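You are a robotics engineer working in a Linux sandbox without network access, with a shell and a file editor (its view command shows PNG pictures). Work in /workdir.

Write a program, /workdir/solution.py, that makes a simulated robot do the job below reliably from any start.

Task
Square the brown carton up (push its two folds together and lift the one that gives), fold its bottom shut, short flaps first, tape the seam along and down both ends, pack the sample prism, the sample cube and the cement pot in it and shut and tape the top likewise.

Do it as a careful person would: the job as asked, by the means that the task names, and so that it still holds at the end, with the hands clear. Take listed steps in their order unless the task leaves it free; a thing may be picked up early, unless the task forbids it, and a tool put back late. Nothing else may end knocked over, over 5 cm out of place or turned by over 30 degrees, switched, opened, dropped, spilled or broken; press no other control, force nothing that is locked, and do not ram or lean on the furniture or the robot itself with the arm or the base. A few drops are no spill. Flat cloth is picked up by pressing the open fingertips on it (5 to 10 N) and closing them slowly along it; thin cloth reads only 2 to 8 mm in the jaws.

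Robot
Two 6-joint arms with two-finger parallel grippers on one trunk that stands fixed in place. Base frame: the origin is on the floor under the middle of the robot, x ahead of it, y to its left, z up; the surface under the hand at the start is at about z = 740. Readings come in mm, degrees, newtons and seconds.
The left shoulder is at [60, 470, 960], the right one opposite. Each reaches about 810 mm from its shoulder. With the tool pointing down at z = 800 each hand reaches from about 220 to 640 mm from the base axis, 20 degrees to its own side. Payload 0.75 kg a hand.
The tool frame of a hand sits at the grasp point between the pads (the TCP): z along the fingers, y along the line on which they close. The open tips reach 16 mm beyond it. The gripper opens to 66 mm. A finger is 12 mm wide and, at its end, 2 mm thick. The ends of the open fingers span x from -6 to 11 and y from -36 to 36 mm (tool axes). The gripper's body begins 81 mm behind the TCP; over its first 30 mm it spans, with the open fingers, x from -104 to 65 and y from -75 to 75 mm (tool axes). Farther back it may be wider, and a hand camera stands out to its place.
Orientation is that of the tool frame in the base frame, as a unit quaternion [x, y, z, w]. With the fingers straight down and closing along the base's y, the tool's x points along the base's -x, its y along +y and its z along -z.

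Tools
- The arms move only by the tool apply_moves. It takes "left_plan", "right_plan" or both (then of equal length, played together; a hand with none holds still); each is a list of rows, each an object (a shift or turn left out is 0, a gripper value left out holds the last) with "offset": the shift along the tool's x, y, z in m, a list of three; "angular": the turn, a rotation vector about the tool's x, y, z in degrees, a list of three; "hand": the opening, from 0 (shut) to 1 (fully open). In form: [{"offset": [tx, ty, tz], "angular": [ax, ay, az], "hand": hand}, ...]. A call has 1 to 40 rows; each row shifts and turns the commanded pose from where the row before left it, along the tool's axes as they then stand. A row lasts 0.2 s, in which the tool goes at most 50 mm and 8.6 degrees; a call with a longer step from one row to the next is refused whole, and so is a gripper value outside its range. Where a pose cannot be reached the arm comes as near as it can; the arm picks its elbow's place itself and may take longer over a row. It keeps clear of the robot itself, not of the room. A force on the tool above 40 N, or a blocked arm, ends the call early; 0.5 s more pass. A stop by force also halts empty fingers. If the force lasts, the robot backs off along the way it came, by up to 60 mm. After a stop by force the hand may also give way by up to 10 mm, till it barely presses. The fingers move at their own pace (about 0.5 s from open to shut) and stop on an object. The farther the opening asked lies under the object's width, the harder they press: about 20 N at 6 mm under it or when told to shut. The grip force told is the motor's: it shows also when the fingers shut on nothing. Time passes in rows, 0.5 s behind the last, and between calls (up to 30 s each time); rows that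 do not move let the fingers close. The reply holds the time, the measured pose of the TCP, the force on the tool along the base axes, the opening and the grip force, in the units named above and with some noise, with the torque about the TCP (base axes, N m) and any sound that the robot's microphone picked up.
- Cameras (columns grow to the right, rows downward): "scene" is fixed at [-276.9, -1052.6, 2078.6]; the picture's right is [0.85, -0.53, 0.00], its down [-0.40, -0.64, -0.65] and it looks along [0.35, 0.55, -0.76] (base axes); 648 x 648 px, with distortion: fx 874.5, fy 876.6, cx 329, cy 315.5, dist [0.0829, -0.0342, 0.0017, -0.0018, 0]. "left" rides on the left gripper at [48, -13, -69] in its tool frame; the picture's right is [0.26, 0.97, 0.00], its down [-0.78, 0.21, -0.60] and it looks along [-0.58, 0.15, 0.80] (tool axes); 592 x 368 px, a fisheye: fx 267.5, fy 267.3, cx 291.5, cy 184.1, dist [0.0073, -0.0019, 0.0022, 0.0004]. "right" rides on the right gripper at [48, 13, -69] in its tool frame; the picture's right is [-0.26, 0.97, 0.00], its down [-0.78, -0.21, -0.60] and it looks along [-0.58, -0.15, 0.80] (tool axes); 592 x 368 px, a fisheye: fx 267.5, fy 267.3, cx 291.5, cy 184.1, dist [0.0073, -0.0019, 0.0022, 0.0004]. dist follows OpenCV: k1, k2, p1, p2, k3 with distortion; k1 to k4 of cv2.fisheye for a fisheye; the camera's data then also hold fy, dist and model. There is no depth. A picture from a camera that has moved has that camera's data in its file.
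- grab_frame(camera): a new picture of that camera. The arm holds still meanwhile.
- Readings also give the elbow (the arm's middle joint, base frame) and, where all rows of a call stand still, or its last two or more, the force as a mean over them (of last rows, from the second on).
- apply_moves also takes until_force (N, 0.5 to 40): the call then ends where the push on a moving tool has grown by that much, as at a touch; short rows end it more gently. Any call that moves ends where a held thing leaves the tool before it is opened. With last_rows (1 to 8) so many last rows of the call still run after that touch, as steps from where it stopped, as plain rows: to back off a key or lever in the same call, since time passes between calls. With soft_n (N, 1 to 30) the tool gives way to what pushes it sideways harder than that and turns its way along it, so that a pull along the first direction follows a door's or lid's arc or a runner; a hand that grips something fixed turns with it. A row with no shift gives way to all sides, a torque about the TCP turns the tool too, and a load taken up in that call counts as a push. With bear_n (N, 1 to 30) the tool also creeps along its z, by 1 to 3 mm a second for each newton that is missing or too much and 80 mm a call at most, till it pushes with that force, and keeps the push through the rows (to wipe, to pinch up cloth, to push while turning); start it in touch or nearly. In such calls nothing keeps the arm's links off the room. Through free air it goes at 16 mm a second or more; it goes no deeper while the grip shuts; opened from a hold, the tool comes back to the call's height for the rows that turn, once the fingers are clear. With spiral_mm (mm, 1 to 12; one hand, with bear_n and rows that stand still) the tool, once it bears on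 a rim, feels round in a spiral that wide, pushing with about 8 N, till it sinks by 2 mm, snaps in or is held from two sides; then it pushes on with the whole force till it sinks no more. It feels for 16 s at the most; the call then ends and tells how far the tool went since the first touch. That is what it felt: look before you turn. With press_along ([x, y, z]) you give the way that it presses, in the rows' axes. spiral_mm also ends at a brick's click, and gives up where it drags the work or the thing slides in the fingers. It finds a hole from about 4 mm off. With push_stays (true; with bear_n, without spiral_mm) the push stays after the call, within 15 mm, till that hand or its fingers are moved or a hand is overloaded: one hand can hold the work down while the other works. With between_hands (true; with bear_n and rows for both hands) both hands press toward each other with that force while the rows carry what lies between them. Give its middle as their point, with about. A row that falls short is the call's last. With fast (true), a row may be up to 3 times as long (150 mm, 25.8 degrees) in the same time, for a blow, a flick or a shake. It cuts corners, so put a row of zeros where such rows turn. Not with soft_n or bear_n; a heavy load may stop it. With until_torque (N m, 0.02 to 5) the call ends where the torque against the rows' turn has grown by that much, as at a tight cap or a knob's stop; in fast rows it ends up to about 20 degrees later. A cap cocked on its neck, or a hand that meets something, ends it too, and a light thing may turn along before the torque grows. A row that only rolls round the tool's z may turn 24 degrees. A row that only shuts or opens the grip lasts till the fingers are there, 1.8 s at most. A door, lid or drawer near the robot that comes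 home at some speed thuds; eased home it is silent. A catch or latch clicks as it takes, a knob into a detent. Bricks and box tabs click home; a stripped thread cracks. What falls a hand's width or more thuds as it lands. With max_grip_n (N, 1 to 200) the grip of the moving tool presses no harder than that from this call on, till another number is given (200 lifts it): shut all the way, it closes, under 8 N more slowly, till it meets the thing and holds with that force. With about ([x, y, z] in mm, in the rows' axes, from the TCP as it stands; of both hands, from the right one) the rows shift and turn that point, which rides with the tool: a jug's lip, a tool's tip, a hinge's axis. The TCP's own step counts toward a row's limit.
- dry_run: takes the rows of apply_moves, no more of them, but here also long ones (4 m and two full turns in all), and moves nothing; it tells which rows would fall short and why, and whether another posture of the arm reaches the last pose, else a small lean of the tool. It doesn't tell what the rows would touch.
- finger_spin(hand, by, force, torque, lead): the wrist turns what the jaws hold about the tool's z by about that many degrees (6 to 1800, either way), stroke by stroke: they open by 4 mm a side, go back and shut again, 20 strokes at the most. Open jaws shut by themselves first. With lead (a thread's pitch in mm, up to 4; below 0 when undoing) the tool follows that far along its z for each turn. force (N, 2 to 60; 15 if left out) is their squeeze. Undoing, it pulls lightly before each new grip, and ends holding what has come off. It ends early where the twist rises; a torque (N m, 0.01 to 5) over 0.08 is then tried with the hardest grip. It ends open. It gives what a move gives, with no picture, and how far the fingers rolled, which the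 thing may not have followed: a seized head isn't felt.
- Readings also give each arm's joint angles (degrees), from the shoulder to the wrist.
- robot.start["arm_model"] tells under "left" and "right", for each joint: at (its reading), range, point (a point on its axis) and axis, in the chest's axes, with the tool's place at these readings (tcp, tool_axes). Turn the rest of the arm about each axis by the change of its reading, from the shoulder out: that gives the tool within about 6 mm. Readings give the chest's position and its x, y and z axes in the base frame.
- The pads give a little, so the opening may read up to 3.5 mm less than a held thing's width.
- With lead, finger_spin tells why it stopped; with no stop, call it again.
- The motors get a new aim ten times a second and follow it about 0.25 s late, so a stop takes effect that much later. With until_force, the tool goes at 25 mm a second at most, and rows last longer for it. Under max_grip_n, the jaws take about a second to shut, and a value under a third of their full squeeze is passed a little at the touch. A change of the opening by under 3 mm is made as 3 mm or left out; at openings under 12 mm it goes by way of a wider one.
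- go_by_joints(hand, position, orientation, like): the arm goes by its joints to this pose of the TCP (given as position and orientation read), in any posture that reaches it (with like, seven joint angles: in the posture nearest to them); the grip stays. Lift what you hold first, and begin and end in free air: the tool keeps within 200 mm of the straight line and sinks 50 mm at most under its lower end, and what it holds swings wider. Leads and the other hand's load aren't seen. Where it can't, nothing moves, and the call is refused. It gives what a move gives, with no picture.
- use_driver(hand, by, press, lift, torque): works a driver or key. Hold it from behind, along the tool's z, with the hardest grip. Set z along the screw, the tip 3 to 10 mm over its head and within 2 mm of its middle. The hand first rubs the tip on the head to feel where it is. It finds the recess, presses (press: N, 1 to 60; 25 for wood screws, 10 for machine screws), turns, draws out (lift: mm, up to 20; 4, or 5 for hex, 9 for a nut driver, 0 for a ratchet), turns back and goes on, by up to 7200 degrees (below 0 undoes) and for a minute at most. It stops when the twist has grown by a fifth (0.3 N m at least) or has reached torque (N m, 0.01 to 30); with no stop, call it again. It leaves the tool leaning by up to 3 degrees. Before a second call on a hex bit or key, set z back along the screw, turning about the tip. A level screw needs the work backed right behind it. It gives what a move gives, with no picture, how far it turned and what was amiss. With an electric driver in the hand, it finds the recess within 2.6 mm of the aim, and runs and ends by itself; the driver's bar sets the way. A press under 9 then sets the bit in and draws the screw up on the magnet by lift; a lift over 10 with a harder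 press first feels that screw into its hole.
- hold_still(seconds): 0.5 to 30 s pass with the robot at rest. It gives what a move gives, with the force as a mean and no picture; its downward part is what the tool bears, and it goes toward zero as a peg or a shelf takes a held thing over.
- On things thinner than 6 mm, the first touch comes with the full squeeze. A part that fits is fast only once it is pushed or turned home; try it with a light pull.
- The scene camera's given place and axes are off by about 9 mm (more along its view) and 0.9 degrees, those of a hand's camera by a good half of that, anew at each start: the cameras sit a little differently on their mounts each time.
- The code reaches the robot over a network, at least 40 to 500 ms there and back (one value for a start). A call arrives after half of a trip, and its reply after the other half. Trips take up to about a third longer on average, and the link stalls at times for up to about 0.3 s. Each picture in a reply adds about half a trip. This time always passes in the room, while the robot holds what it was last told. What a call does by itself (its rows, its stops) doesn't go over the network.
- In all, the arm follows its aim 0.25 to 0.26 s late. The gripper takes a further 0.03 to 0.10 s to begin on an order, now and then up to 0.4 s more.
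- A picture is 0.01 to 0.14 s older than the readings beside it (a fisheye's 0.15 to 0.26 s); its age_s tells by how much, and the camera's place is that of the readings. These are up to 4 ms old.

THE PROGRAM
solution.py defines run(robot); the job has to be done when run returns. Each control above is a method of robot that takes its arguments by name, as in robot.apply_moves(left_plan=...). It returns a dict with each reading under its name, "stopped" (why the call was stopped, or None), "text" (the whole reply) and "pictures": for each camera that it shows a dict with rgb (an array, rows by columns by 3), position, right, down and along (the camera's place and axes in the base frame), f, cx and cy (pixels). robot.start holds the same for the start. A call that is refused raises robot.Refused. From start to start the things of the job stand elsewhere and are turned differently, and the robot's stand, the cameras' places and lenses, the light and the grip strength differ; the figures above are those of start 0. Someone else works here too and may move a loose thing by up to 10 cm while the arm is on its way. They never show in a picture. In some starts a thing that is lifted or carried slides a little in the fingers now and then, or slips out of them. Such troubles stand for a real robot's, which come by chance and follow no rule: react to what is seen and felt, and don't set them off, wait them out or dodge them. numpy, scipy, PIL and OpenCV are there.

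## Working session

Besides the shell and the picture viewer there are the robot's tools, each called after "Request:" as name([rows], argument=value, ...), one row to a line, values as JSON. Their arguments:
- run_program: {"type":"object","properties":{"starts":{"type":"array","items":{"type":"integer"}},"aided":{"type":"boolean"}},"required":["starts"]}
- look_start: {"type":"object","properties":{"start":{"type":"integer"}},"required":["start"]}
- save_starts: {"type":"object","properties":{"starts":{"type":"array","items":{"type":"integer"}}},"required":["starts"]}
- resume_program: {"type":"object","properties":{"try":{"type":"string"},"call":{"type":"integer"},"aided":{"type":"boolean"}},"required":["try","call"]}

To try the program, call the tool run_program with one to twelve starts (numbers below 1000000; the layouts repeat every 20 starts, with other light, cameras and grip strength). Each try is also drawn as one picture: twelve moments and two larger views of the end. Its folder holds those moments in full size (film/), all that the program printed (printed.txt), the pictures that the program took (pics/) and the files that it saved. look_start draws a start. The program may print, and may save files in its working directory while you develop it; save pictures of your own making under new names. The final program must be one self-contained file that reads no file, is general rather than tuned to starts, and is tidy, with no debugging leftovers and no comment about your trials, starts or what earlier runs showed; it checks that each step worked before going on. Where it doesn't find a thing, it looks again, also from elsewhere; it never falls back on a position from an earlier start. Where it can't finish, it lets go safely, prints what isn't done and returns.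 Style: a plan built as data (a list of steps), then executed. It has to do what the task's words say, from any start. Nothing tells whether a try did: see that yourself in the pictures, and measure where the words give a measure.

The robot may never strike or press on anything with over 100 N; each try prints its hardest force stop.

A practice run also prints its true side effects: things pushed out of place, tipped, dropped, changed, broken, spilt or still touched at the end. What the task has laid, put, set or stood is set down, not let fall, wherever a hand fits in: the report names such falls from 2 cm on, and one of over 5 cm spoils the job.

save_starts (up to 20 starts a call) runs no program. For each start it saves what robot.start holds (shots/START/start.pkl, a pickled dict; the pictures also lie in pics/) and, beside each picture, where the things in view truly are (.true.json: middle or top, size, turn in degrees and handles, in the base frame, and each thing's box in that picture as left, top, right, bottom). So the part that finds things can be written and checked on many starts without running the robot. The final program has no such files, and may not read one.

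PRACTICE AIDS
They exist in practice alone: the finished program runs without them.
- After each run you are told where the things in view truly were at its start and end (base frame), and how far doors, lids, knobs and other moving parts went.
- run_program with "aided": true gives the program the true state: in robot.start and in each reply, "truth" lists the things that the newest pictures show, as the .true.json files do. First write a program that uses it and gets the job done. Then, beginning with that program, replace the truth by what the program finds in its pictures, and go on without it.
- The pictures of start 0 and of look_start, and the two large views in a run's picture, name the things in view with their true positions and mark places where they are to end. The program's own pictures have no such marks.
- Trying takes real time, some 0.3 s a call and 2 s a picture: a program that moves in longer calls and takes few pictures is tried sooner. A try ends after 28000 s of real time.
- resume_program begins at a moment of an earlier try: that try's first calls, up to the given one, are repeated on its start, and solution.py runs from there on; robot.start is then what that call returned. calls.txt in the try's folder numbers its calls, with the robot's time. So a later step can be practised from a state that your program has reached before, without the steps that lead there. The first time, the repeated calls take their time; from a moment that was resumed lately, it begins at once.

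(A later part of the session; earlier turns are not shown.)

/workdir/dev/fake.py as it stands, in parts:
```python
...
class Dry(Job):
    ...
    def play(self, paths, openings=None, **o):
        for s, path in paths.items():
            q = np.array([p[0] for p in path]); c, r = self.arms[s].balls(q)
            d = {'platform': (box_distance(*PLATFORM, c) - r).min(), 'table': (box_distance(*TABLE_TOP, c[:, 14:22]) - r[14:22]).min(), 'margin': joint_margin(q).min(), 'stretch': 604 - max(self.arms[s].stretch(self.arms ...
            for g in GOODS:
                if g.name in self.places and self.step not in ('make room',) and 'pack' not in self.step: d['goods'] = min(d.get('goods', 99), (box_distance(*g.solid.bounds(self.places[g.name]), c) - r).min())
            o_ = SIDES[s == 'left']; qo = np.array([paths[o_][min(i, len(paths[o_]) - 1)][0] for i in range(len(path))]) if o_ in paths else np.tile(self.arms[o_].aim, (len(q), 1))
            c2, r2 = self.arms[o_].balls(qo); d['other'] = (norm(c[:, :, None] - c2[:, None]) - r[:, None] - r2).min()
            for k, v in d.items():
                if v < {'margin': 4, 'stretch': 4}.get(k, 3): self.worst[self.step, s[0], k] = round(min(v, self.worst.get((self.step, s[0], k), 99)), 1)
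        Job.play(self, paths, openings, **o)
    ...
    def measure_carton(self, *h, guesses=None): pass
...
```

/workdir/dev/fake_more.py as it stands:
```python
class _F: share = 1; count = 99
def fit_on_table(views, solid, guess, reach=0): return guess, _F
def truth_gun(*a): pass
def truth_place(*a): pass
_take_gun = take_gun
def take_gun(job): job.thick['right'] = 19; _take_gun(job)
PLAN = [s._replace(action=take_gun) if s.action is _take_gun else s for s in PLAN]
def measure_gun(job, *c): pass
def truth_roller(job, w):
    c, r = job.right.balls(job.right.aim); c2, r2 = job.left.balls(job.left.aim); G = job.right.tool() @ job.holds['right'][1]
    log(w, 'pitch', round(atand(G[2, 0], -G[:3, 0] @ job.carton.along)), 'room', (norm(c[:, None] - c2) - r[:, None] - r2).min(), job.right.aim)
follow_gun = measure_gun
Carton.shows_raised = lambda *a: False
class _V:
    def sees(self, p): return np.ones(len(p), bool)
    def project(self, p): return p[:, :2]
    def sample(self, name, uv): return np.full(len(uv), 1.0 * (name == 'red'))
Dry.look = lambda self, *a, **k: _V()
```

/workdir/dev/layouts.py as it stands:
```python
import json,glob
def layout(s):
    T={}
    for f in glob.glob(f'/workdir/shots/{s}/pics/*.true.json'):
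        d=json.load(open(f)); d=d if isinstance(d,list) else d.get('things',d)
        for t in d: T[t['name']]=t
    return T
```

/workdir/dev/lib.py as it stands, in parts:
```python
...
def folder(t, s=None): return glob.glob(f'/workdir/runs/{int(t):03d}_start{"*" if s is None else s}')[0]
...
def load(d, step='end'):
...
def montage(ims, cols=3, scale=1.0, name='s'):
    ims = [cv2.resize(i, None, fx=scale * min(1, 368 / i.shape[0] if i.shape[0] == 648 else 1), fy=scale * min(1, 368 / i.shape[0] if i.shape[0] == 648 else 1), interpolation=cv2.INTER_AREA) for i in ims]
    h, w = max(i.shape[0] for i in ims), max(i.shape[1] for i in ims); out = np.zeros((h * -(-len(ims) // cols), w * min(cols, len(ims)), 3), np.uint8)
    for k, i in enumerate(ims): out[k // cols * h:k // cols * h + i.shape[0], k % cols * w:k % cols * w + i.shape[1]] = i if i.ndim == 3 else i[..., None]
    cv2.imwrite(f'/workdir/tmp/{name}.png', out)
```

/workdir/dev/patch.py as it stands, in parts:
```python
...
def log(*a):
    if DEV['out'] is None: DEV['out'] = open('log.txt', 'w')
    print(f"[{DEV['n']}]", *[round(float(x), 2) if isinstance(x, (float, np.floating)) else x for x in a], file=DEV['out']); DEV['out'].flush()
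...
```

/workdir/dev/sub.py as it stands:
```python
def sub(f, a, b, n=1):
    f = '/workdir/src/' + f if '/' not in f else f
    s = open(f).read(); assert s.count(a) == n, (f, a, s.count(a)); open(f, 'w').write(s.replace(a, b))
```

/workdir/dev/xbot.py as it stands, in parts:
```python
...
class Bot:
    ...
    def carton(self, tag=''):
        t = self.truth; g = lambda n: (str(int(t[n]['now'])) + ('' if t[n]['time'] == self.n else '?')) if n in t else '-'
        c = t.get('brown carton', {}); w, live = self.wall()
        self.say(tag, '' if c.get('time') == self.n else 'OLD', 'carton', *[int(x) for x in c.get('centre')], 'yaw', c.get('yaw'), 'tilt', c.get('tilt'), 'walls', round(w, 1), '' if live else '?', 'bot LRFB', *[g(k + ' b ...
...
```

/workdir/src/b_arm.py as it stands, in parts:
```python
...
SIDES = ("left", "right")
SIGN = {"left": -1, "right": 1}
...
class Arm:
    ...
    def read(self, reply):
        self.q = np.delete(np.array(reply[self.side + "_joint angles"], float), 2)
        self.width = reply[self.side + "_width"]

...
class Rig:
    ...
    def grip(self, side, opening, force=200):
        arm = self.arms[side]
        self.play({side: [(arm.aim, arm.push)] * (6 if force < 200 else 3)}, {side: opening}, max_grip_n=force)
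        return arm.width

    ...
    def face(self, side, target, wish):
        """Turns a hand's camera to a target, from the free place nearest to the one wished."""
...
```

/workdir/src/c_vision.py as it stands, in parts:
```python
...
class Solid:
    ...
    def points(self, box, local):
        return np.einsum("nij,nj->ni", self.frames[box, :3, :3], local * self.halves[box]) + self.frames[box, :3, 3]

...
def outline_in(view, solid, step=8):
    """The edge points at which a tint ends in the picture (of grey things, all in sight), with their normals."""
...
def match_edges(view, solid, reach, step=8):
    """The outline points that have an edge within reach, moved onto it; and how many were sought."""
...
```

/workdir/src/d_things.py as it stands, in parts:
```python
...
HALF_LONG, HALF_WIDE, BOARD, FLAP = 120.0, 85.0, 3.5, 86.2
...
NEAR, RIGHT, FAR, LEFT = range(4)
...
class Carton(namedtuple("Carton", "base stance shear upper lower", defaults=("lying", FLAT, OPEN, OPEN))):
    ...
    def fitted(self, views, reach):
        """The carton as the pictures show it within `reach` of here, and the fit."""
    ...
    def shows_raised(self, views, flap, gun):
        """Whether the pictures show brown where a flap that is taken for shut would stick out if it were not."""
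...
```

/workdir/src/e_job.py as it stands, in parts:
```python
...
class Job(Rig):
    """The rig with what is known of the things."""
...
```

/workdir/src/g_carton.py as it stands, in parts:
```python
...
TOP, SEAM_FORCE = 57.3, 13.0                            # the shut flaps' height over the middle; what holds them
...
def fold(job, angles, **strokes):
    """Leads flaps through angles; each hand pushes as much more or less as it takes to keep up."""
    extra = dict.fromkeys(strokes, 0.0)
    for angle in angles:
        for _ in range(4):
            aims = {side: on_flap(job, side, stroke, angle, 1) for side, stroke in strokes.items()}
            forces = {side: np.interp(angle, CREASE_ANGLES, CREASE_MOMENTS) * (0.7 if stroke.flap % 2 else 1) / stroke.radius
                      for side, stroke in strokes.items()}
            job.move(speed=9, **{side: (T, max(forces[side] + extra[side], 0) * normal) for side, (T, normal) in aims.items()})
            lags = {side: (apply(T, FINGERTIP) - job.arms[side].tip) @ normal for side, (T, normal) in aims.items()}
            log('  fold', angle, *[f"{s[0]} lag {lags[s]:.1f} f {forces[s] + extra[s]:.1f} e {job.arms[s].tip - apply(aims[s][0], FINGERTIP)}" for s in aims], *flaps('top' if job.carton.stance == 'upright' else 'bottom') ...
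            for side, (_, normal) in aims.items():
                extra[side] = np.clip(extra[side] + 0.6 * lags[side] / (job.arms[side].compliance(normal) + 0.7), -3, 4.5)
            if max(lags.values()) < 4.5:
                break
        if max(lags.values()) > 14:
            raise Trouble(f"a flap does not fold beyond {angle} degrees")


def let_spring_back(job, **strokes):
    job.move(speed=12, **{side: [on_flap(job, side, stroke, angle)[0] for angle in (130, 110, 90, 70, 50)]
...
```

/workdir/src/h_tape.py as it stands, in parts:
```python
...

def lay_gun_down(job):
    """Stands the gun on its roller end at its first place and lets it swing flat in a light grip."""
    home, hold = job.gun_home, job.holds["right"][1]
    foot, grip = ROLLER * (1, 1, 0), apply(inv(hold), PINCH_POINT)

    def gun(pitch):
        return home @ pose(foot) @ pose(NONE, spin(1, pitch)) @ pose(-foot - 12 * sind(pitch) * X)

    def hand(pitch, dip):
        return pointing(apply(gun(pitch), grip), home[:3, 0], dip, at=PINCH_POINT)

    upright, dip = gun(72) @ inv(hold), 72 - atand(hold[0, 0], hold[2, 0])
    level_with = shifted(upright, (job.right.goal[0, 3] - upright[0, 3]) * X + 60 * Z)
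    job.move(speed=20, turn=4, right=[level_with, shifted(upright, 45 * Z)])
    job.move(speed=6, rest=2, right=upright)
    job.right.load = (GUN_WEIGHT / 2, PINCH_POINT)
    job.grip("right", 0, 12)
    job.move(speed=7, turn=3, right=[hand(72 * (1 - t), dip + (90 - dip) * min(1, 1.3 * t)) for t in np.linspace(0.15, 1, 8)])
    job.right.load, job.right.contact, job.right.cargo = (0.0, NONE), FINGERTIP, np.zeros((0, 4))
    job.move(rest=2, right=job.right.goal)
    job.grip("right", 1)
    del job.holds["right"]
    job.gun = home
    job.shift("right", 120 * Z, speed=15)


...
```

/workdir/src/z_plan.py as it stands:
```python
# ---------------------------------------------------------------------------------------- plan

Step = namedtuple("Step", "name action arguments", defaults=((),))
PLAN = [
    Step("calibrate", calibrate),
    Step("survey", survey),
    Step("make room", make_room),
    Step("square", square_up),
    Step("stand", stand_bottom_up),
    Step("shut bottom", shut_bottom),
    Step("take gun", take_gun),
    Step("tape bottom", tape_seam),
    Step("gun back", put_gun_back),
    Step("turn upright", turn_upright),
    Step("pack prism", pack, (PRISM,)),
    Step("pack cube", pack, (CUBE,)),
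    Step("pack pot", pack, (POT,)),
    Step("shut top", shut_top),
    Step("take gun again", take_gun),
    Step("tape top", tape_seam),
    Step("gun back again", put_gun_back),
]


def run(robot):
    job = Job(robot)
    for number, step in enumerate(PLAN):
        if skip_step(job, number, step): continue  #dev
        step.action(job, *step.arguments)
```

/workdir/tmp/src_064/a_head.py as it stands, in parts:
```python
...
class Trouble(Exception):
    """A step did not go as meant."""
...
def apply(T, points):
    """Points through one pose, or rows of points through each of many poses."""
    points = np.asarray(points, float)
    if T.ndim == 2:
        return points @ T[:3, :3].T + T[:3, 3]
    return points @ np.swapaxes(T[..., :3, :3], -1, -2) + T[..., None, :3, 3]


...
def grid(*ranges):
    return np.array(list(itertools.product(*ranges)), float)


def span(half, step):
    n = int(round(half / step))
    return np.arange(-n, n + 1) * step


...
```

```bash
cd /workdir; sed -i 's/c\[:, 14:22\]) - r\[14:22\]/c[:, -13:-5]) - r[-13:-5]/' dev/fake.py; dev/lg 74 | grep -v "candidate\|  hold " | cut -c1-200 | grep -v '^ *File\|^    ' | sed 's/cent \[/[/; s/tilt 90//'
```

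```text
[598] ===== pack pot clock 0 cpu 0
[604]   seen cement pot [613.71 269.61] -41.44 (28, 1.0) | true [608.0, 277.0, 763.0] yaw 36.0 tilt 0
[611]   held cement pot [614.01 270.5  838.79] width 51.5 | true [608.0, 277.0, 839.0] yaw 35.0 tilt 0
[616]   carton upright [340.49 -77.96] -87.59 shear 99.95 [ 3  7 -1  0] (18, 'l', 112, 0.73) front wall [425. -60. 798.] | true [424.0, -70.0, 797.0] yaw -89.0  88.0 0 0 1 0
[630]   seen cement pot [334.65 -34.17] -117.55 None | true [334.0, -33.0, 770.0] yaw -41.0 tilt 0
[630]    shown 49 1.0 0.27 0.22
[630] ===== shut top clock 1003 cpu 1
[644]   carton upright [339.57 -89.6 ] -89.13 shear 99.95 [ 1 10  0  0] (18, 'lr', 150, 0.74) front wall [425. -74. 798.] | true [424.0, -71.0, 797.0] yaw -89.0  88.0 0 0 1 0
[646]   fold 0 l lag 4.0 f 0.0 e [ 2.41  4.52 -2.43] r lag 0.2 f 0.0 e [ 0.38 -0.18 -0.05] 0 0 1 7 [424.0, -75.0, 797.0] yaw -87.0 
[647]   fold 15 l lag -0.1 f 5.4 e [2.74 0.07 1.36] r lag 2.4 f 2.6 e [-0.98 -3.61 -3.29] 0 12 1 21 [424.0, -76.0, 797.0] yaw -87.0 
[648]   fold 30 l lag 0.4 f 7.3 e [ 1.33  1.22 -0.91] r lag 1.1 f 4.5 e [ 0.04 -2.44 -1.96] 0 28 1 33 [424.0, -76.0, 797.0] yaw -87.0 
[649]   fold 45 l lag 0.4 f 8.2 e [-0.04  2.06 -1.41] r lag 0.3 f 5.3 e [ 0.84 -2.22 -1.96] 0 42 1 49 [424.0, -76.0, 797.0] yaw -87.0 
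[650]   fold 60 l lag -1.7 f 9.2 e [-0.14  2.47 -3.37] r lag 1.1 f 5.9 e [ 2.31 -2.59 -0.5 ] 0 58 1 68 [424.0, -76.0, 797.0] yaw -87.0 
[651]   fold 75 l lag -5.1 f 8.9 e [-2.63  2.41 -6.04] r lag -0.6 f 6.4 e [ 1.05 -3.74 -1.7 ] 0 76 1 88 [424.0, -76.0, 797.0] yaw -87.0 
[652]   fold 90 l lag -6.1 f 7.7 e [-2.48  3.38 -6.09] r lag 5.3 f 6.4 e [ 3.37 -7.19  5.32] 0 86 1 101 [424.0, -76.0, 797.0] yaw -87.0 
[653]   fold 90 l lag -5.1 f 6.4 e [-2.69  2.62 -5.1 ] r lag 5.1 f 8.1 e [ 3.39 -6.91  5.12] 0 87 2 101 [424.0, -76.0, 797.0] yaw -87.0 
[654]   fold 90 l lag -3.8 f 5.2 e [-2.35  1.74 -3.83] r lag 4.6 f 9.7 e [ 3.78 -7.2   4.56] 0 87 2 99 [424.0, -76.0, 797.0] yaw -87.0 
[655]   fold 90 l lag -3.5 f 4.9 e [-2.5   1.52 -3.5 ] r lag 4.6 f 9.8 e [ 3.4  -7.2   4.56] 0 87 2 98 [424.0, -76.0, 797.0] yaw -87.0 
[657]   fold 105 r lag 15.1 f 5.4 e [11.3 -6.  17.8] 0 89 6 100 [425.0, -73.0, 797.0] yaw -88.0 
[658]   ! {'stopped': 'stopped in row 2 (right hand): the force on the tool passed its limit at 40 N (the readings are from after the stop); the commande'}
[659] Traceback (most recent call last):
<run_path>.Trouble: stopped in row 2 (right hand): the force on the tool passed its limit at 40 N (the readings are from after the stop)

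[659] end clock 1043 cpu 2
```

```bash
cd /workdir; cat > /tmp/e.py <<'EOF'
import sys; sys.path.insert(0,'dev')
from sub import sub
sub('src/g_carton.py','''            if max(lags.values()) < 4.5:
                break
        if max(lags.values()) > 14:
            raise Trouble(f"a flap does not fold beyond {angle} degrees")
''','''            if max(lags.values()) > 14:
                raise Trouble(f"a flap does not fold to {angle} degrees")
            if max(lags.values()) < 4.5:
                break
''')
s=open('src/h_tape.py').read()
a=s.index('def lay_gun_down(')
s=s[:a]+'''def tape_seen(carton, view, end):
    """How far tape runs down an end wall, and how far to the side it lies there and on the top by that end."""
    def strip(points):
        """The place of the most orange 40 mm in a row of points across the seam, and by how much it stands out."""
        tint = view.sample("brown", view.project(apply(carton.frame, points)))
        means = np.convolve(tint, np.ones(20) / 20, "valid")
        return points[np.argmax(means) + 10, 1], means.max() - np.percentile(tint, 25)

    across = span(66, 2)
    wall = [strip(grid((end * (HALF_LONG + BOARD),), across, (TOP - depth,))) for depth in range(8, 80, 4)]
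    top = [strip(grid((end * along,), across, (TOP,))) for along in range(0, 120, 20)]
    log('  tape', end, 'wall', *[f'{n:.0f}/{c * 100:.0f}' for n, c in wall], 'top', *[f'{n:.0f}/{c * 100:.0f}' for n, c in top])  #dev


def check_tape(job):
    for side, end in SIGN.items():
        job.grip(side, 1)
        job.face(side, apply(job.carton.frame, (90 * end, 0, TOP)), apply(job.carton.frame, (290 * end, 0, TOP + 130)))
    views = job.measure_carton(*SIDES)
    if any(job.carton.shows_raised(views, flap, job.gun) for flap in (NEAR, FAR)):
        raise Trouble("the tape does not hold the flaps")
    for view, end in zip(views[1:], SIGN.values()):
        tape_seen(job.carton, view, end)


'''+s[a:]
open('src/h_tape.py','w').write(s)
sub('src/z_plan.py','''    Step("turn upright"''','''    Step("check bottom", check_tape),
    Step("turn upright"''')
sub('src/z_plan.py','''    Step("gun back again", put_gun_back),
''','''    Step("gun back again", put_gun_back),
    Step("check top", check_tape),
    Step("hands clear", Job.go_home),
''')
EOF
python3 /tmp/e.py; echo "def tape_seen(*a): pass
Dry.measure_carton = lambda self, *h, **k: [_V()] * 3" >> dev/fake_more.py; python3 dev/fake.py 11,3 2>&1 | tail -5 | cut -c1-500; dev/build
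```

```text
11 402 calls {'make room l margin': 3.3, 'shut bottom l other': 0.8, 'shut bottom r other': 0.8, 'tape bottom r other': -7.0, 'tape bottom l other': -7.6, 'shut top l other': -2.7, 'shut top r other': -8.6, 'tape top r other': -4.0, 'tape top l other': -5.3}
3 434 calls {'shut bottom l other': 0.8, 'shut bottom r other': 0.8, 'tape bottom r other': -7.0, 'tape bottom l other': -7.6, 'shut top l other': -2.7, 'shut top r other': -8.6, 'tape top r other': -4.0, 'tape top l platform': -4.4, 'tape top l other': -5.3}
```

Request:
run_program(starts=[11,3,5], aided=true)

```text
start 11: the program ran to its end; ended at 986 s after 626 calls; force stops 0; side effects: none; picture: runs/075_start11/film.png
truly, at the start (base frame, mm): brown carton middle [428.0, -152.0, 742.0], turned -99.0 degrees; sample prism middle [659.0, 99.0, 760.0], turned 51.0 degrees; brown carton inside top [379.0, -144.0, 828.0], turned -99.0 degrees; sample cube middle [403.0, 93.0, 765.0], turned 10.0 degrees; cement pot middle [538.0, 189.0, 763.0], turned 44.0 degrees; brown carton left bottom flap middle [340.0, -102.0, 749.0], turned to 0.0 degrees (shut 90.0, open 0.0); brown carton front bottom flap middle [330.0, -136.0, 742.0], turned to 0.0 degrees (shut 90.0, open 0.0); brown carton back bottom flap middle [304.0, -304.0, 752.0], turned to 0.0 degrees (shut 90.0, open 0.0); brown carton left wall middle [434.0, -117.0, 749.0], turned to 2.0 degrees (shut 90.0, open 0.0); brown carton back wall middle [402.0, -320.0, 752.0], turned to 178.0 degrees (shut 90.0, open 0.0); brown carton left top flap middle [527.0, -132.0, 749.0], turned to 0.0 degrees (shut 90.0, open 0.0); brown carton front top flap middle [526.0, -167.0, 742.0], turned to 0.0 degrees (shut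 90.0, open 0.0); brown carton back top flap middle [500.0, -335.0, 752.0], turned to 0.0 degrees (shut 90.0, open 0.0)
truly, at the end (base frame, mm): brown carton middle [418.0, -69.0, 797.0], turned -88.0 degrees; sample cube middle [328.0, -91.0, 771.0], turned 3.0 degrees; cement pot middle [525.0, 281.0, 763.0], turned 36.0 degrees; brown carton right top flap middle [336.0, -197.0, 892.0], turned to -0.0 degrees (shut 90.0, open 0.0); brown carton front top flap middle [419.0, -69.0, 896.0], turned to -0.9 degrees (shut 90.0, open 0.0); brown carton right wall middle [336.0, -197.0, 797.0], turned to 88.0 degrees (shut 90.0, open 0.0); brown carton back top flap middle [246.0, -82.0, 896.0], turned to 1.3 degrees (shut 90.0, open 0.0); brown carton back wall middle [245.0, -82.0, 798.0], turned to 92.0 degrees (shut 90.0, open 0.0); brown carton left top flap middle [327.0, 46.0, 892.0], turned to 0.0 degrees (shut 90.0, open 0.0); brown carton back bottom flap middle [288.0, -80.0, 742.0], turned to 89.9 degrees (shut 90.0, open 0.0); brown carton left wall middle [327.0, 46.0, 797.0], turned to 88.0 degrees (shut 90.0, open 0.0); brown carton left bottom flap middle [330.0, 3.0, 746.0], turned to 89.8 degrees (shut 90.0, open 0.0); blue tape gun middle [435.0, -581.0, 769.0], turned 10.0 degrees
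truly, parts that move: brown carton left bottom flap turns from 90 (shut) to 0 (open) degrees: 0 at the start, 0 to 159.2 on the way, 89.8 at the end; brown carton front bottom flap turns from 90 (shut) to 0 (open) degrees: 0 at the start, -2.6 to 90.3 on the way, 90.1 at the end; brown carton back bottom flap turns from 90 (shut) to 0 (open) degrees: 0 at the start, -2.7 to 90.3 on the way, 89.9 at the end; brown carton left wall turns from 90 (shut) to 0 (open) degrees: 2 at the start, 2 to 135 on the way, 88 at the end; brown carton back wall turns from 90 (shut) to 0 (open) degrees: 178 at the start, 45 to 178 on the way, 92 at the end; brown carton left top flap turns from 90 (shut) to 0 (open) degrees: 0 at the start, 0 to 0 on the way, 0 at the end; brown carton front top flap turns from 90 (shut) to 0 (open) degrees: 0 at the start, -1.7 to 2.3 on the way, -0.9 at the end; brown carton back top flap turns from 90 (shut) to 0 (open) degrees: 0 at the start, -0.6 to 2.5 on the way, 1.3 at the end
ry: _run(robot)
         ~~~~^^^^^^^
  File "solution.py", line 2062, in run
    step.action(job, *step.arguments)
    ~~~~~~~~~~~^^^^^^^^^^^^^^^^^^^^^^
  File "solution.py", line 1509, in pack
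    take(job, good, lean)
    ~~~~^^^^^^^^^^^^^^^^^
  File "solution.py", line 1413, in take
    raise Trouble(f"the hand has missed the {good.name}")
<run_path>.Trouble: the hand has missed the cement pot

start 3: the program ran to its end; ended at 460 s after 341 calls; force stops 0; side effects: none; picture: runs/075_start3/film.png
truly, at the start (base frame, mm): brown carton middle [285.0, -77.0, 742.0], turned -86.0 degrees; sample prism middle [542.0, 85.0, 760.0], turned -36.0 degrees; brown carton inside top [236.0, -81.0, 828.0], turned -86.0 degrees; sample cube middle [298.0, 110.0, 765.0], turned -45.0 degrees; cement pot middle [366.0, 203.0, 763.0], turned 167.0 degrees; brown carton back wall middle [296.0, -247.0, 752.0], turned to 178.0 degrees (shut 90.0, open 0.0); brown carton back top flap middle [395.0, -241.0, 752.0], turned to 0.0 degrees (shut 90.0, open 0.0); brown carton left wall middle [283.0, -42.0, 749.0], turned to 2.0 degrees (shut 90.0, open 0.0); brown carton left top flap middle [378.0, -36.0, 749.0], turned to 0.0 degrees (shut 90.0, open 0.0); brown carton front top flap middle [384.0, -71.0, 742.0], turned to 0.0 degrees (shut 90.0, open 0.0); brown carton right wall middle [299.0, -282.0, 745.0], turned to 2.0 degrees (shut 90.0, open 0.0); brown carton back bottom flap middle [198.0, -253.0, 752.0], turned to 0.0 degrees (shut 90.0, open 0.0); brown carton right top flap middle [393.0, -276.0, 745.0], turned to -0.0 degrees (shut 90.0, open 0.0); brown carton front bottom flap middle [187.0, -84.0, 742.0], turned to 0.0 degrees (shut 90.0, open 0.0); brown carton left bottom flap middle [188.0, -49.0, 749.0], turned to 0.0 degrees (shut 90.0, open 0.0); brown carton right bottom flap middle [204.0, -288.0, 745.0], turned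 to -0.0 degrees (shut 90.0, open 0.0)
truly, at the end (base frame, mm): brown carton middle [332.0, -103.0, 742.0], turned -90.0 degrees; sample prism middle [475.0, 200.0, 760.0], turned 55.0 degrees; sample cube middle [529.0, 123.0, 765.0], turned -36.0 degrees; cement pot middle [365.0, 272.0, 763.0], turned 144.0 degrees; brown carton left wall middle [332.0, -6.0, 826.0], turned to 73.1 degrees (shut 90.0, open 0.0); brown carton right wall middle [333.0, -250.0, 825.0], turned to 73.1 degrees (shut 90.0, open 0.0); brown carton left bottom flap middle [237.0, -6.0, 826.0], turned to 0.0 degrees (shut 90.0, open 0.0); brown carton left top flap middle [427.0, -6.0, 826.0], turned to 0.0 degrees (shut 90.0, open 0.0); brown carton right bottom flap middle [238.0, -250.0, 824.0], turned to 0.0 degrees (shut 90.0, open 0.0); brown carton right top flap middle [428.0, -249.0, 824.0], turned to 0.0 degrees (shut 90.0, open 0.0); brown carton back wall middle [333.0, -152.0, 908.0], turned to 106.9 degrees (shut 90.0, open 0.0); brown carton back bottom flap middle [234.0, -153.0, 908.0], turned to 0.0 degrees (shut 90.0, open 0.0); brown carton back top flap middle [431.0, -152.0, 908.0], turned to 0.0 degrees (shut 90.0, open 0.0); brown carton front bottom flap middle [234.0, -103.0, 742.0], turned to 0.0 degrees (shut 90.0, open 0.0); brown carton front top flap middle [431.0, -103.0, 742.0], turned to 0.0 degrees (shut 90.0, open 0.0); blue tape gun middle [443.0, -558.0, 769.0], turned 18.0 degrees
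truly, parts that move: brown carton back wall turns from 90 (shut) to 0 (open) degrees: 178 at the start, 45 to 178 on the way, 106.9 at the end; brown carton back top flap turns from 90 (shut) to 0 (open) degrees: 0 at the start, 0 to 0 on the way, 0 at the end; brown carton left wall turns from 90 (shut) to 0 (open) degrees: 2 at the start, 2 to 135 on the way, 73.1 at the end; brown carton left top flap turns from 90 (shut) to 0 (open) degrees: 0 at the start, 0 to 0 on the way, 0 at the end; brown carton front top flap turns from 90 (shut) to 0 (open) degrees: 0 at the start, 0 to 0 on the way, 0 at the end; brown carton right wall turns from 90 (shut) to 0 (open) degrees: 2 at the start, 2 to 135 on the way, 73.1 at the end; brown carton back bottom flap turns from 90 (shut) to 0 (open) degrees: 0 at the start, 0 to 0 on the way, 0 at the end; brown carton right top flap turns from 90 (shut) to 0 (open) degrees: -0 at the start, -0 to -0 on the way, 0 at the end
  ~~~~~~~~~~~~~~~~~~^^^^^^^^^^^^^^^^^^^^^^^^^^^^^^^^^^^^^^^^^^^^^^^^^^^^^^^^^^^^^^^^^^^^^^^^^^^^^^^^^^^^^^^^
  File "solution.py", line 1679, in turn_between_hands
    job.measure_carton(*SIDES)
    ~~~~~~~~~~~~~~~~~~^^^^^^^^
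  File "solution.py", line 1202, in measure_carton
    raise Trouble("the carton is not to be seen as expected")
<run_path>.Trouble: the carton is not to be seen as expected

start 5: the program ran to its end; ended at 498 s after 351 calls; force stops 0; side effects: none; picture: runs/075_start5/film.png
truly, at the start (base frame, mm): brown carton middle [286.0, -157.0, 742.0], turned -66.0 degrees; sample prism middle [571.0, 40.0, 760.0], turned -162.0 degrees; brown carton inside top [240.0, -177.0, 828.0], turned -66.0 degrees; sample cube middle [393.0, 43.0, 765.0], turned 62.0 degrees; cement pot middle [323.0, 146.0, 763.0], turned -66.0 degrees; brown carton back wall middle [354.0, -313.0, 752.0], turned to 178.0 degrees (shut 90.0, open 0.0); brown carton right wall middle [368.0, -345.0, 745.0], turned to 2.0 degrees (shut 90.0, open 0.0); brown carton back top flap middle [444.0, -273.0, 752.0], turned to 0.0 degrees (shut 90.0, open 0.0); brown carton right top flap middle [455.0, -307.0, 745.0], turned to -0.0 degrees (shut 90.0, open 0.0); brown carton left top flap middle [359.0, -87.0, 749.0], turned to 0.0 degrees (shut 90.0, open 0.0); brown carton back bottom flap middle [263.0, -352.0, 752.0], turned to 0.0 degrees (shut 90.0, open 0.0); brown carton right bottom flap middle [281.0, -383.0, 745.0], turned to -0.0 degrees (shut 90.0, open 0.0); brown carton left wall middle [272.0, -125.0, 749.0], turned to 2.0 degrees (shut 90.0, open 0.0); brown carton front top flap middle [376.0, -117.0, 742.0], turned to 0.0 degrees (shut 90.0, open 0.0); blue tape gun middle [441.0, -536.0, 769.0], turned 9.0 degrees; brown carton left bottom flap middle [185.0, -163.0, 749.0], turned to 0.0 degrees (shut 90.0, open 0.0)
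truly, at the end (base frame, mm): sample prism middle [527.0, 260.0, 760.0], turned 140.0 degrees; sample cube middle [444.0, 221.0, 765.0], turned 57.0 degrees; cement pot middle [324.0, 270.0, 763.0], turned -19.0 degrees; brown carton back wall middle [338.0, -163.0, 906.0], turned to 109.6 degrees (shut 90.0, open 0.0); brown carton left wall middle [339.0, -13.0, 824.0], turned to 70.4 degrees (shut 90.0, open 0.0); brown carton right wall middle [337.0, -256.0, 823.0], turned to 70.4 degrees (shut 90.0, open 0.0); brown carton back bottom flap middle [239.0, -162.0, 906.0], turned to 0.0 degrees (shut 90.0, open 0.0); brown carton back top flap middle [436.0, -164.0, 906.0], turned to 0.0 degrees (shut 90.0, open 0.0); brown carton right bottom flap middle [242.0, -255.0, 823.0], turned to 0.0 degrees (shut 90.0, open 0.0); brown carton left top flap middle [434.0, -14.0, 824.0], turned to 0.0 degrees (shut 90.0, open 0.0); brown carton left bottom flap middle [244.0, -12.0, 824.0], turned to 0.0 degrees (shut 90.0, open 0.0); brown carton right top flap middle [432.0, -257.0, 823.0], turned to 0.0 degrees (shut 90.0, open 0.0); brown carton front top flap middle [437.0, -107.0, 742.0], turned to 0.1 degrees (shut 90.0, open 0.0); brown carton front bottom flap middle [239.0, -105.0, 742.0], turned to 0.0 degrees (shut 90.0, open 0.0); blue tape gun middle [441.0, -536.0, 769.0], turned 9.0 degrees; leaflet middle [724.0, -284.0, 873.0], turned -89.0 degrees
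truly, parts that move: brown carton back wall turns from 90 (shut) to 0 (open) degrees: 178 at the start, 45 to 178 on the way, 109.6 at the end; brown carton right wall turns from 90 (shut) to 0 (open) degrees: 2 at the start, 2 to 135 on the way, 70.4 at the end; brown carton back top flap turns from 90 (shut) to 0 (open) degrees: 0 at the start, 0 to 0 on the way, 0 at the end; brown carton right top flap turns from 90 (shut) to 0 (open) degrees: -0 at the start, -0 to -0 on the way, 0 at the end; brown carton left top flap turns from 90 (shut) to 0 (open) degrees: 0 at the start, 0 to 0 on the way, 0 at the end; brown carton back bottom flap turns from 90 (shut) to 0 (open) degrees: 0 at the start, 0 to 0 on the way, 0 at the end; brown carton right bottom flap turns from 90 (shut) to 0 (open) degrees: -0 at the start, -0 to -0 on the way, 0 at the end; brown carton left wall turns from 90 (shut) to 0 (open) degrees: 2 at the start, 2 to 135 on the way, 70.4 at the end
^^^^^^^^^^^^^^^^^^^^^^^^^^^^^^^^^^^^^^^^^^^^^^^^^^^^^^^^^^^^^^^^^^^^^^^^^^^^^^^^^^
  File "solution.py", line 1676, in turn_between_hands
    job.approach(waiting, opening, wrist_up=True)
    ~~~~~~~~~~~~^^^^^^^^^^^^^^^^^^^^^^^^^^^^^^^^^
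  File "solution.py", line 1232, in approach
    raise Trouble("the carton does not stay in its place")
<run_path>.Trouble: the carton does not stay in its place
```

```bash
cd /workdir; cat > dev/l <<'EOF'
#!/bin/bash
# l TRY START [from-pattern] : compact log
/workdir/dev/lg $1 $2 | sed -n "/${3:-.}/,\$p" | grep -v "candidate\|'heard': 'rip\|raised?" | grep -v '^ *File\|^    \|^$' | sed "s/cent \[/[/; s/tilt 90//; s/'rip', //g; s/ e \[[^]]*\]//g; s/grip \[[^]]*\] roller \[[^]]*\]//g; s/\.0\b//g; s/  */ /g" | cut -c1-${W:-200}
EOF
chmod +x dev/l; dev/l 75 11 "check bottom" | grep -v "hold \|fold" | tail -32; echo; dev/l 75 3 "== square" | tail -12; echo; dev/l 75 5 "== square" | tail -22
```

```text
[495] ===== check bottom clock 772 cpu 47
[505] carton bottom up [ 344.93 -130.02] -86.11 shear 88 [90 90 90 90] (18, 'lr', 199, 0.86) front wall [ 258. -133. 882.] | true [259, -132, 881] yaw -85 87.9 90 90 89 90
[505] tape -1 wall -2/13 -2/13 -2/13 -2/13 -2/13 -2/13 -2/13 4/13 0/14 0/13 0/13 -2/13 -2/14 -2/7 -10/0 46/0 48/0 22/1 top 8/4 6/7 6/8 4/9 4/9 0/9
[505] tape 1 wall 2/21 2/21 2/21 2/21 2/21 2/21 2/21 2/21 2/21 2/21 2/21 2/21 4/19 4/7 8/1 42/0 42/0 30/0 top 2/15 2/17 2/18 4/19 2/19 2/20
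[505] ===== turn upright clock 785 cpu 49
[518] carton bottom up [ 345.96 -131.57] -85.71 shear 88 [90 90 90 90] (18, 'lr', 148, 0.78) front wall [ 259. -135. 882.] | true [259, -132, 881] yaw -85 87.9 90 90 89 90
[524] carton bottom up [ 345.99 -130.28] -85.57 shear 88 [90 90 90 90] (18, 'lr', 110, 0.77) front wall [ 259. -134. 882.] | true [259, -132, 881] yaw -85 OLD3 87.9 90 90 89 90
[525] pinched [-12.01 124. 0.85] [ 9.7 -123.43 -2.52]
[527] turned [ -1.58 123.6 30.09] [ 1.14 -125.31 28.23]
[538] carton upright [337.31 -79.02] -89.21 shear 92 [-1 2 0 0] (18, 'lr', 151, 0.94) front wall [424. -75. 798.] | true [422, -71, 797] yaw -89 88 0 0 1 0
[538] ===== pack prism clock 841 cpu 51
[545] seen sample prism [484.98 204.91] 51.04 (50, 0.98) | true [480, 210, 760] yaw 52 tilt 0
[554] held sample prism [485.27 204.5 837.69] width 39.8 | true [481, 209, 838] yaw 52 tilt 0
[559] carton upright [336.2 -77.97] -89.54 shear 92 [ 1 2 -1 0] (18, 'l', 122, 0.95) front wall [423. -74. 798.] | true [422, -71, 797] yaw -89 88 0 0 1 0
[573] seen sample prism [380.47 -49.62] -89.4 None | true [383, -44, 767] yaw -87 tilt 0
[573] shown 49 1 0.03 0
[573] ===== pack cube clock 905 cpu 52
[578] seen sample cube [540.49 121.02] 53.94 (34, 0.61) | true [537, 126, 765] yaw 55 tilt 0
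[588] held sample cube [538.79 120.65 841.95] width 49.7 | true [536, 127, 842] yaw 55 tilt 1
[593] carton upright [333.67 -77.38] -88.08 shear 92 [1 2 0 0] (18, 'l', 136, 0.88) front wall [420. -72. 798.] | true [418, -69, 797] yaw -88 88 0 0 1 0
[607] seen sample cube [328.28 -95.58] 1.71 None | true [328, -91, 771] yaw 3 tilt 5
[607] shown 49 1 0.03 0
[607] ===== pack pot clock 962 cpu 53
[613] seen cement pot [612.9 270.28] -28.4 (28, 1) | true [608, 276, 763] yaw 37 tilt 0
[623] Traceback (most recent call last):
<run_path>.Trouble: the hand has missed the cement pot
[623] end clock 985 cpu 53

[299] squeeze 10.2 [-121.58 -1.54 -0.51] [289.91 -1.87 10.21]
[300] raised 20 miss -1.99 [-120.97 -1.84 -0.41] [280.8 -2. 61.97] {'name': 'brown carton right wall', 'centre': [332, -301, 770], 'moves': 'turns', 'axis': [-1, 0, 0], 'pivot': [332, -220, 744], 'now
[301] raised 40 miss -1.55 [-121.25 -2.64 -0.57] [251.33 -1.79 113.27] {'name': 'brown carton right wall', 'centre': [332, -287, 796], 'moves': 'turns', 'axis': [-1, 0, 0], 'pivot': [332, -220, 743], 
[302] raised 78 miss -0.34 [-121.74 -2.24 -0.69] [155.98 -1.55 172.08] {'name': 'brown carton right wall', 'centre': [333, -240, 827], 'moves': 'turns', 'axis': [-1, 0, 0], 'pivot': [333, -221, 743], 
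[314] carton lying [ 335.02 -105.61] -90.18 shear 73.48 [ 0 -1 -2 1] (18, 'lr', 203, 0.74) front wall [ 335. -106. 742.] | true [332, -103, 742] yaw -90 tilt 0 73.1 0 0 0 0
[314] ===== stand clock 434 cpu 30
[329] carton lying [ 334.29 -105.86] -89.96 shear 73.63 [ 0 2 -2 1] (18, 'lr', 160, 0.82) front wall [ 334. -106. 742.] | true [332, -103, 742] yaw -90 tilt 0 73.1 0? 0 0 0
[335] carton lying [ 333.44 -108.39] -89.58 shear 73.32 [ 1 3 1 -2] (18, 'lr', 170, 0.68) front wall [ 333. -108. 742.] | true [332, -103, 742] yaw -90 tilt 0 73.1 0 0 0 0
[335] carton lying [ 333.44 -108.39] -89.58 shear 73.32 [ 1 3 1 -2] (130, 'lr', 170, 0.68) front wall [ 333. -108. 742.] | true [332, -103, 742] yaw -90 tilt 0 73.1 0 0 0 0
[335] Traceback (most recent call last):
<run_path>.Trouble: the carton is not to be seen as expected
[335] end clock 460 cpu 32

[241] ===== square clock 355 cpu 26
[251] carton lying [ 282.09 -157.62] -66.11 shear 2.2 [0 0 0 0] (18, 'lr', 130, 0.92) front wall [ 282. -158. 742.] | true [286, -157, 742] yaw -66 tilt 0 2 0? 0 0 0
[260] carton lying [ 334.68 -102.58] -90.59 shear 2.2 [0 0 0 0] (18, 'lr', 135, 0.85) front wall [ 335. -103. 742.] | true [338, -102, 742] yaw -91 tilt 0 2 0 0 0 0
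[268] carton lying [ 334.96 -103. ] -90.66 shear 2.2 [0 0 0 0] (18, 'lr', 163, 0.92) front wall [ 335. -103. 742.] | true [338, -102, 742] yaw -91 tilt 0 2 0 0 0 0
[277] squeeze 10.2 [-119.7 -3.25 0.72] [289.73 -2.22 10.5 ]
[278] raised 20 miss -4.35 [-118.93 -3.74 0.69] [280.75 -3.09 61.12] {'name': 'brown carton right wall', 'centre': [334, -303, 770], 'moves': 'turns', 'axis': [-1, 0.02, 0], 'pivot': [335, -222, 743],
[279] raised 40 miss -2.3 [-121.09 -4.7 -1.27] [250.94 -3.58 111.82] {'name': 'brown carton right wall', 'centre': [334, -288, 796], 'moves': 'turns', 'axis': [-1, 0.02, 0], 'pivot': [335, -221, 743],
[280] raised 78 miss 0.87 [-120.96 -4.63 -1.17] [158.64 -2.07 170.83] {'name': 'brown carton right wall', 'centre': [335, -243, 827], 'moves': 'turns', 'axis': [-1, 0.02, 0], 'pivot': [335, -222, 744]
[292] carton lying [ 335.59 -105.32] -90.42 shear 70.6 [ 0 0 -1 0] (18, 'lr', 169, 0.82) front wall [ 336. -105. 742.] | true [338, -106, 742] yaw -91 tilt 0 70.4 0 0 0 0
[292] ===== stand clock 437 cpu 30
[307] carton lying [ 334.5 -104.92] -90.74 shear 70.29 [ 0 -1 -2 0] (18, 'lr', 140, 0.69) front wall [ 334. -105. 742.] | true [338, -106, 742] yaw -91 tilt 0 OLD5 70.4 0 0 0 0
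[307] carton lying [ 334.51 -104.88] -90.74 shear 70.29 [ 0 -1 -2 0] (130, 'lr', 141, 0.69) front wall [ 335. -105. 742.] | true [338, -106, 742] yaw -91 tilt 0 OLD5 70.4 0 0 0 0
[314] carton lying [ 334.83 -107.02] -90.48 shear 70.84 [ 1 -1 -2 0] (18, 'lr', 273, 0.77) front wall [ 335. -107. 742.] | true [338, -106, 742] yaw -91 tilt 0 OLD12 70.4 0 0 0 0
[321] carton lying [ 334.68 -104.45] -90.81 shear 70.23 [ 0 -1 -2 0] (18, 'lr', 138, 0.66) front wall [ 335. -104. 742.] | true [338, -106, 742] yaw -91 tilt 0 OLD19 70.4 0 0 0 0
[321] carton lying [ 334.68 -104.45] -90.81 shear 70.23 [ 0 -1 -2 0] (130, 'lr', 138, 0.66) front wall [ 335. -104. 742.] | true [338, -106, 742] yaw -91 tilt 0 OLD19 70.4 0 0 0 0
[328] carton lying [ 334.9 -106.71] -90.41 shear 70.77 [ 0 -1 -1 0] (18, 'lr', 277, 0.78) front wall [ 335. -107. 742.] | true [338, -106, 742] yaw -91 tilt 0 OLD26 70.4 0 0 0 0
[335] carton lying [ 334.63 -104.65] -90.84 shear 70.28 [ 0 -1 -2 0] (18, 'lr', 140, 0.68) front wall [ 335. -105. 742.] | true [338, -106, 742] yaw -91 tilt 0 OLD33 70.4 0 0 0 0
[335] carton lying [ 334.63 -104.65] -90.84 shear 70.28 [ 0 -1 -2 0] (130, 'lr', 140, 0.68) front wall [ 335. -105. 742.] | true [338, -106, 742] yaw -91 tilt 0 OLD33 70.4 0 0 0 0
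[342] carton lying [ 334.54 -107.54] -90.48 shear 71.02 [ 1 0 -2 0] (18, 'lr', 270, 0.78) front wall [ 335. -108. 742.] | true [338, -106, 742] yaw -91 tilt 0 OLD40 70.4 0 0 0 0
[342] Traceback (most recent call last):
<run_path>.Trouble: the carton does not stay in its place
[342] end clock 497 cpu 38
```

```bash
cd /workdir; cat > /tmp/t.py <<'EOF'
exec(open('/workdir/dev/lib.py').read())
ims=[]
for s,ns in ((3,(331,335)),(5,(303,307))):
    job, views = load(folder(75,s))
    vs=[v for v in views if ns[0]<=v.n<=ns[1]]
    c,f=job.carton.fitted(vs,18)
    for v,m in zip(vs,f.matches):
        mm,n=match_edges(v,c.solid,3); print(s,v.camera,len(mm.box),n)
        im=v.rgb[:,:,::-1].copy(); L=outline_in(v,c.solid)
        for p in L.uv: cv2.circle(im,tuple(np.round(p).astype(int)),2,(0,0,255),-1)
        for p in mm.uv: cv2.circle(im,tuple(np.round(p).astype(int)),2,(0,255,0),-1)
        if v.camera=='scene':
            c0=L.uv.mean(0).astype(int); im=cv2.resize(im[max(0,c0[1]-115):c0[1]+115,max(0,c0[0]-185):c0[0]+185],(592,368))
        ims.append(im)
montage(ims,3,.72)
EOF
python3 /tmp/t.py
```

```text
3 scene 145 168
3 left 35 38
3 right 34 44
5 scene 76 121
5 left 34 35
5 right 45 47
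```

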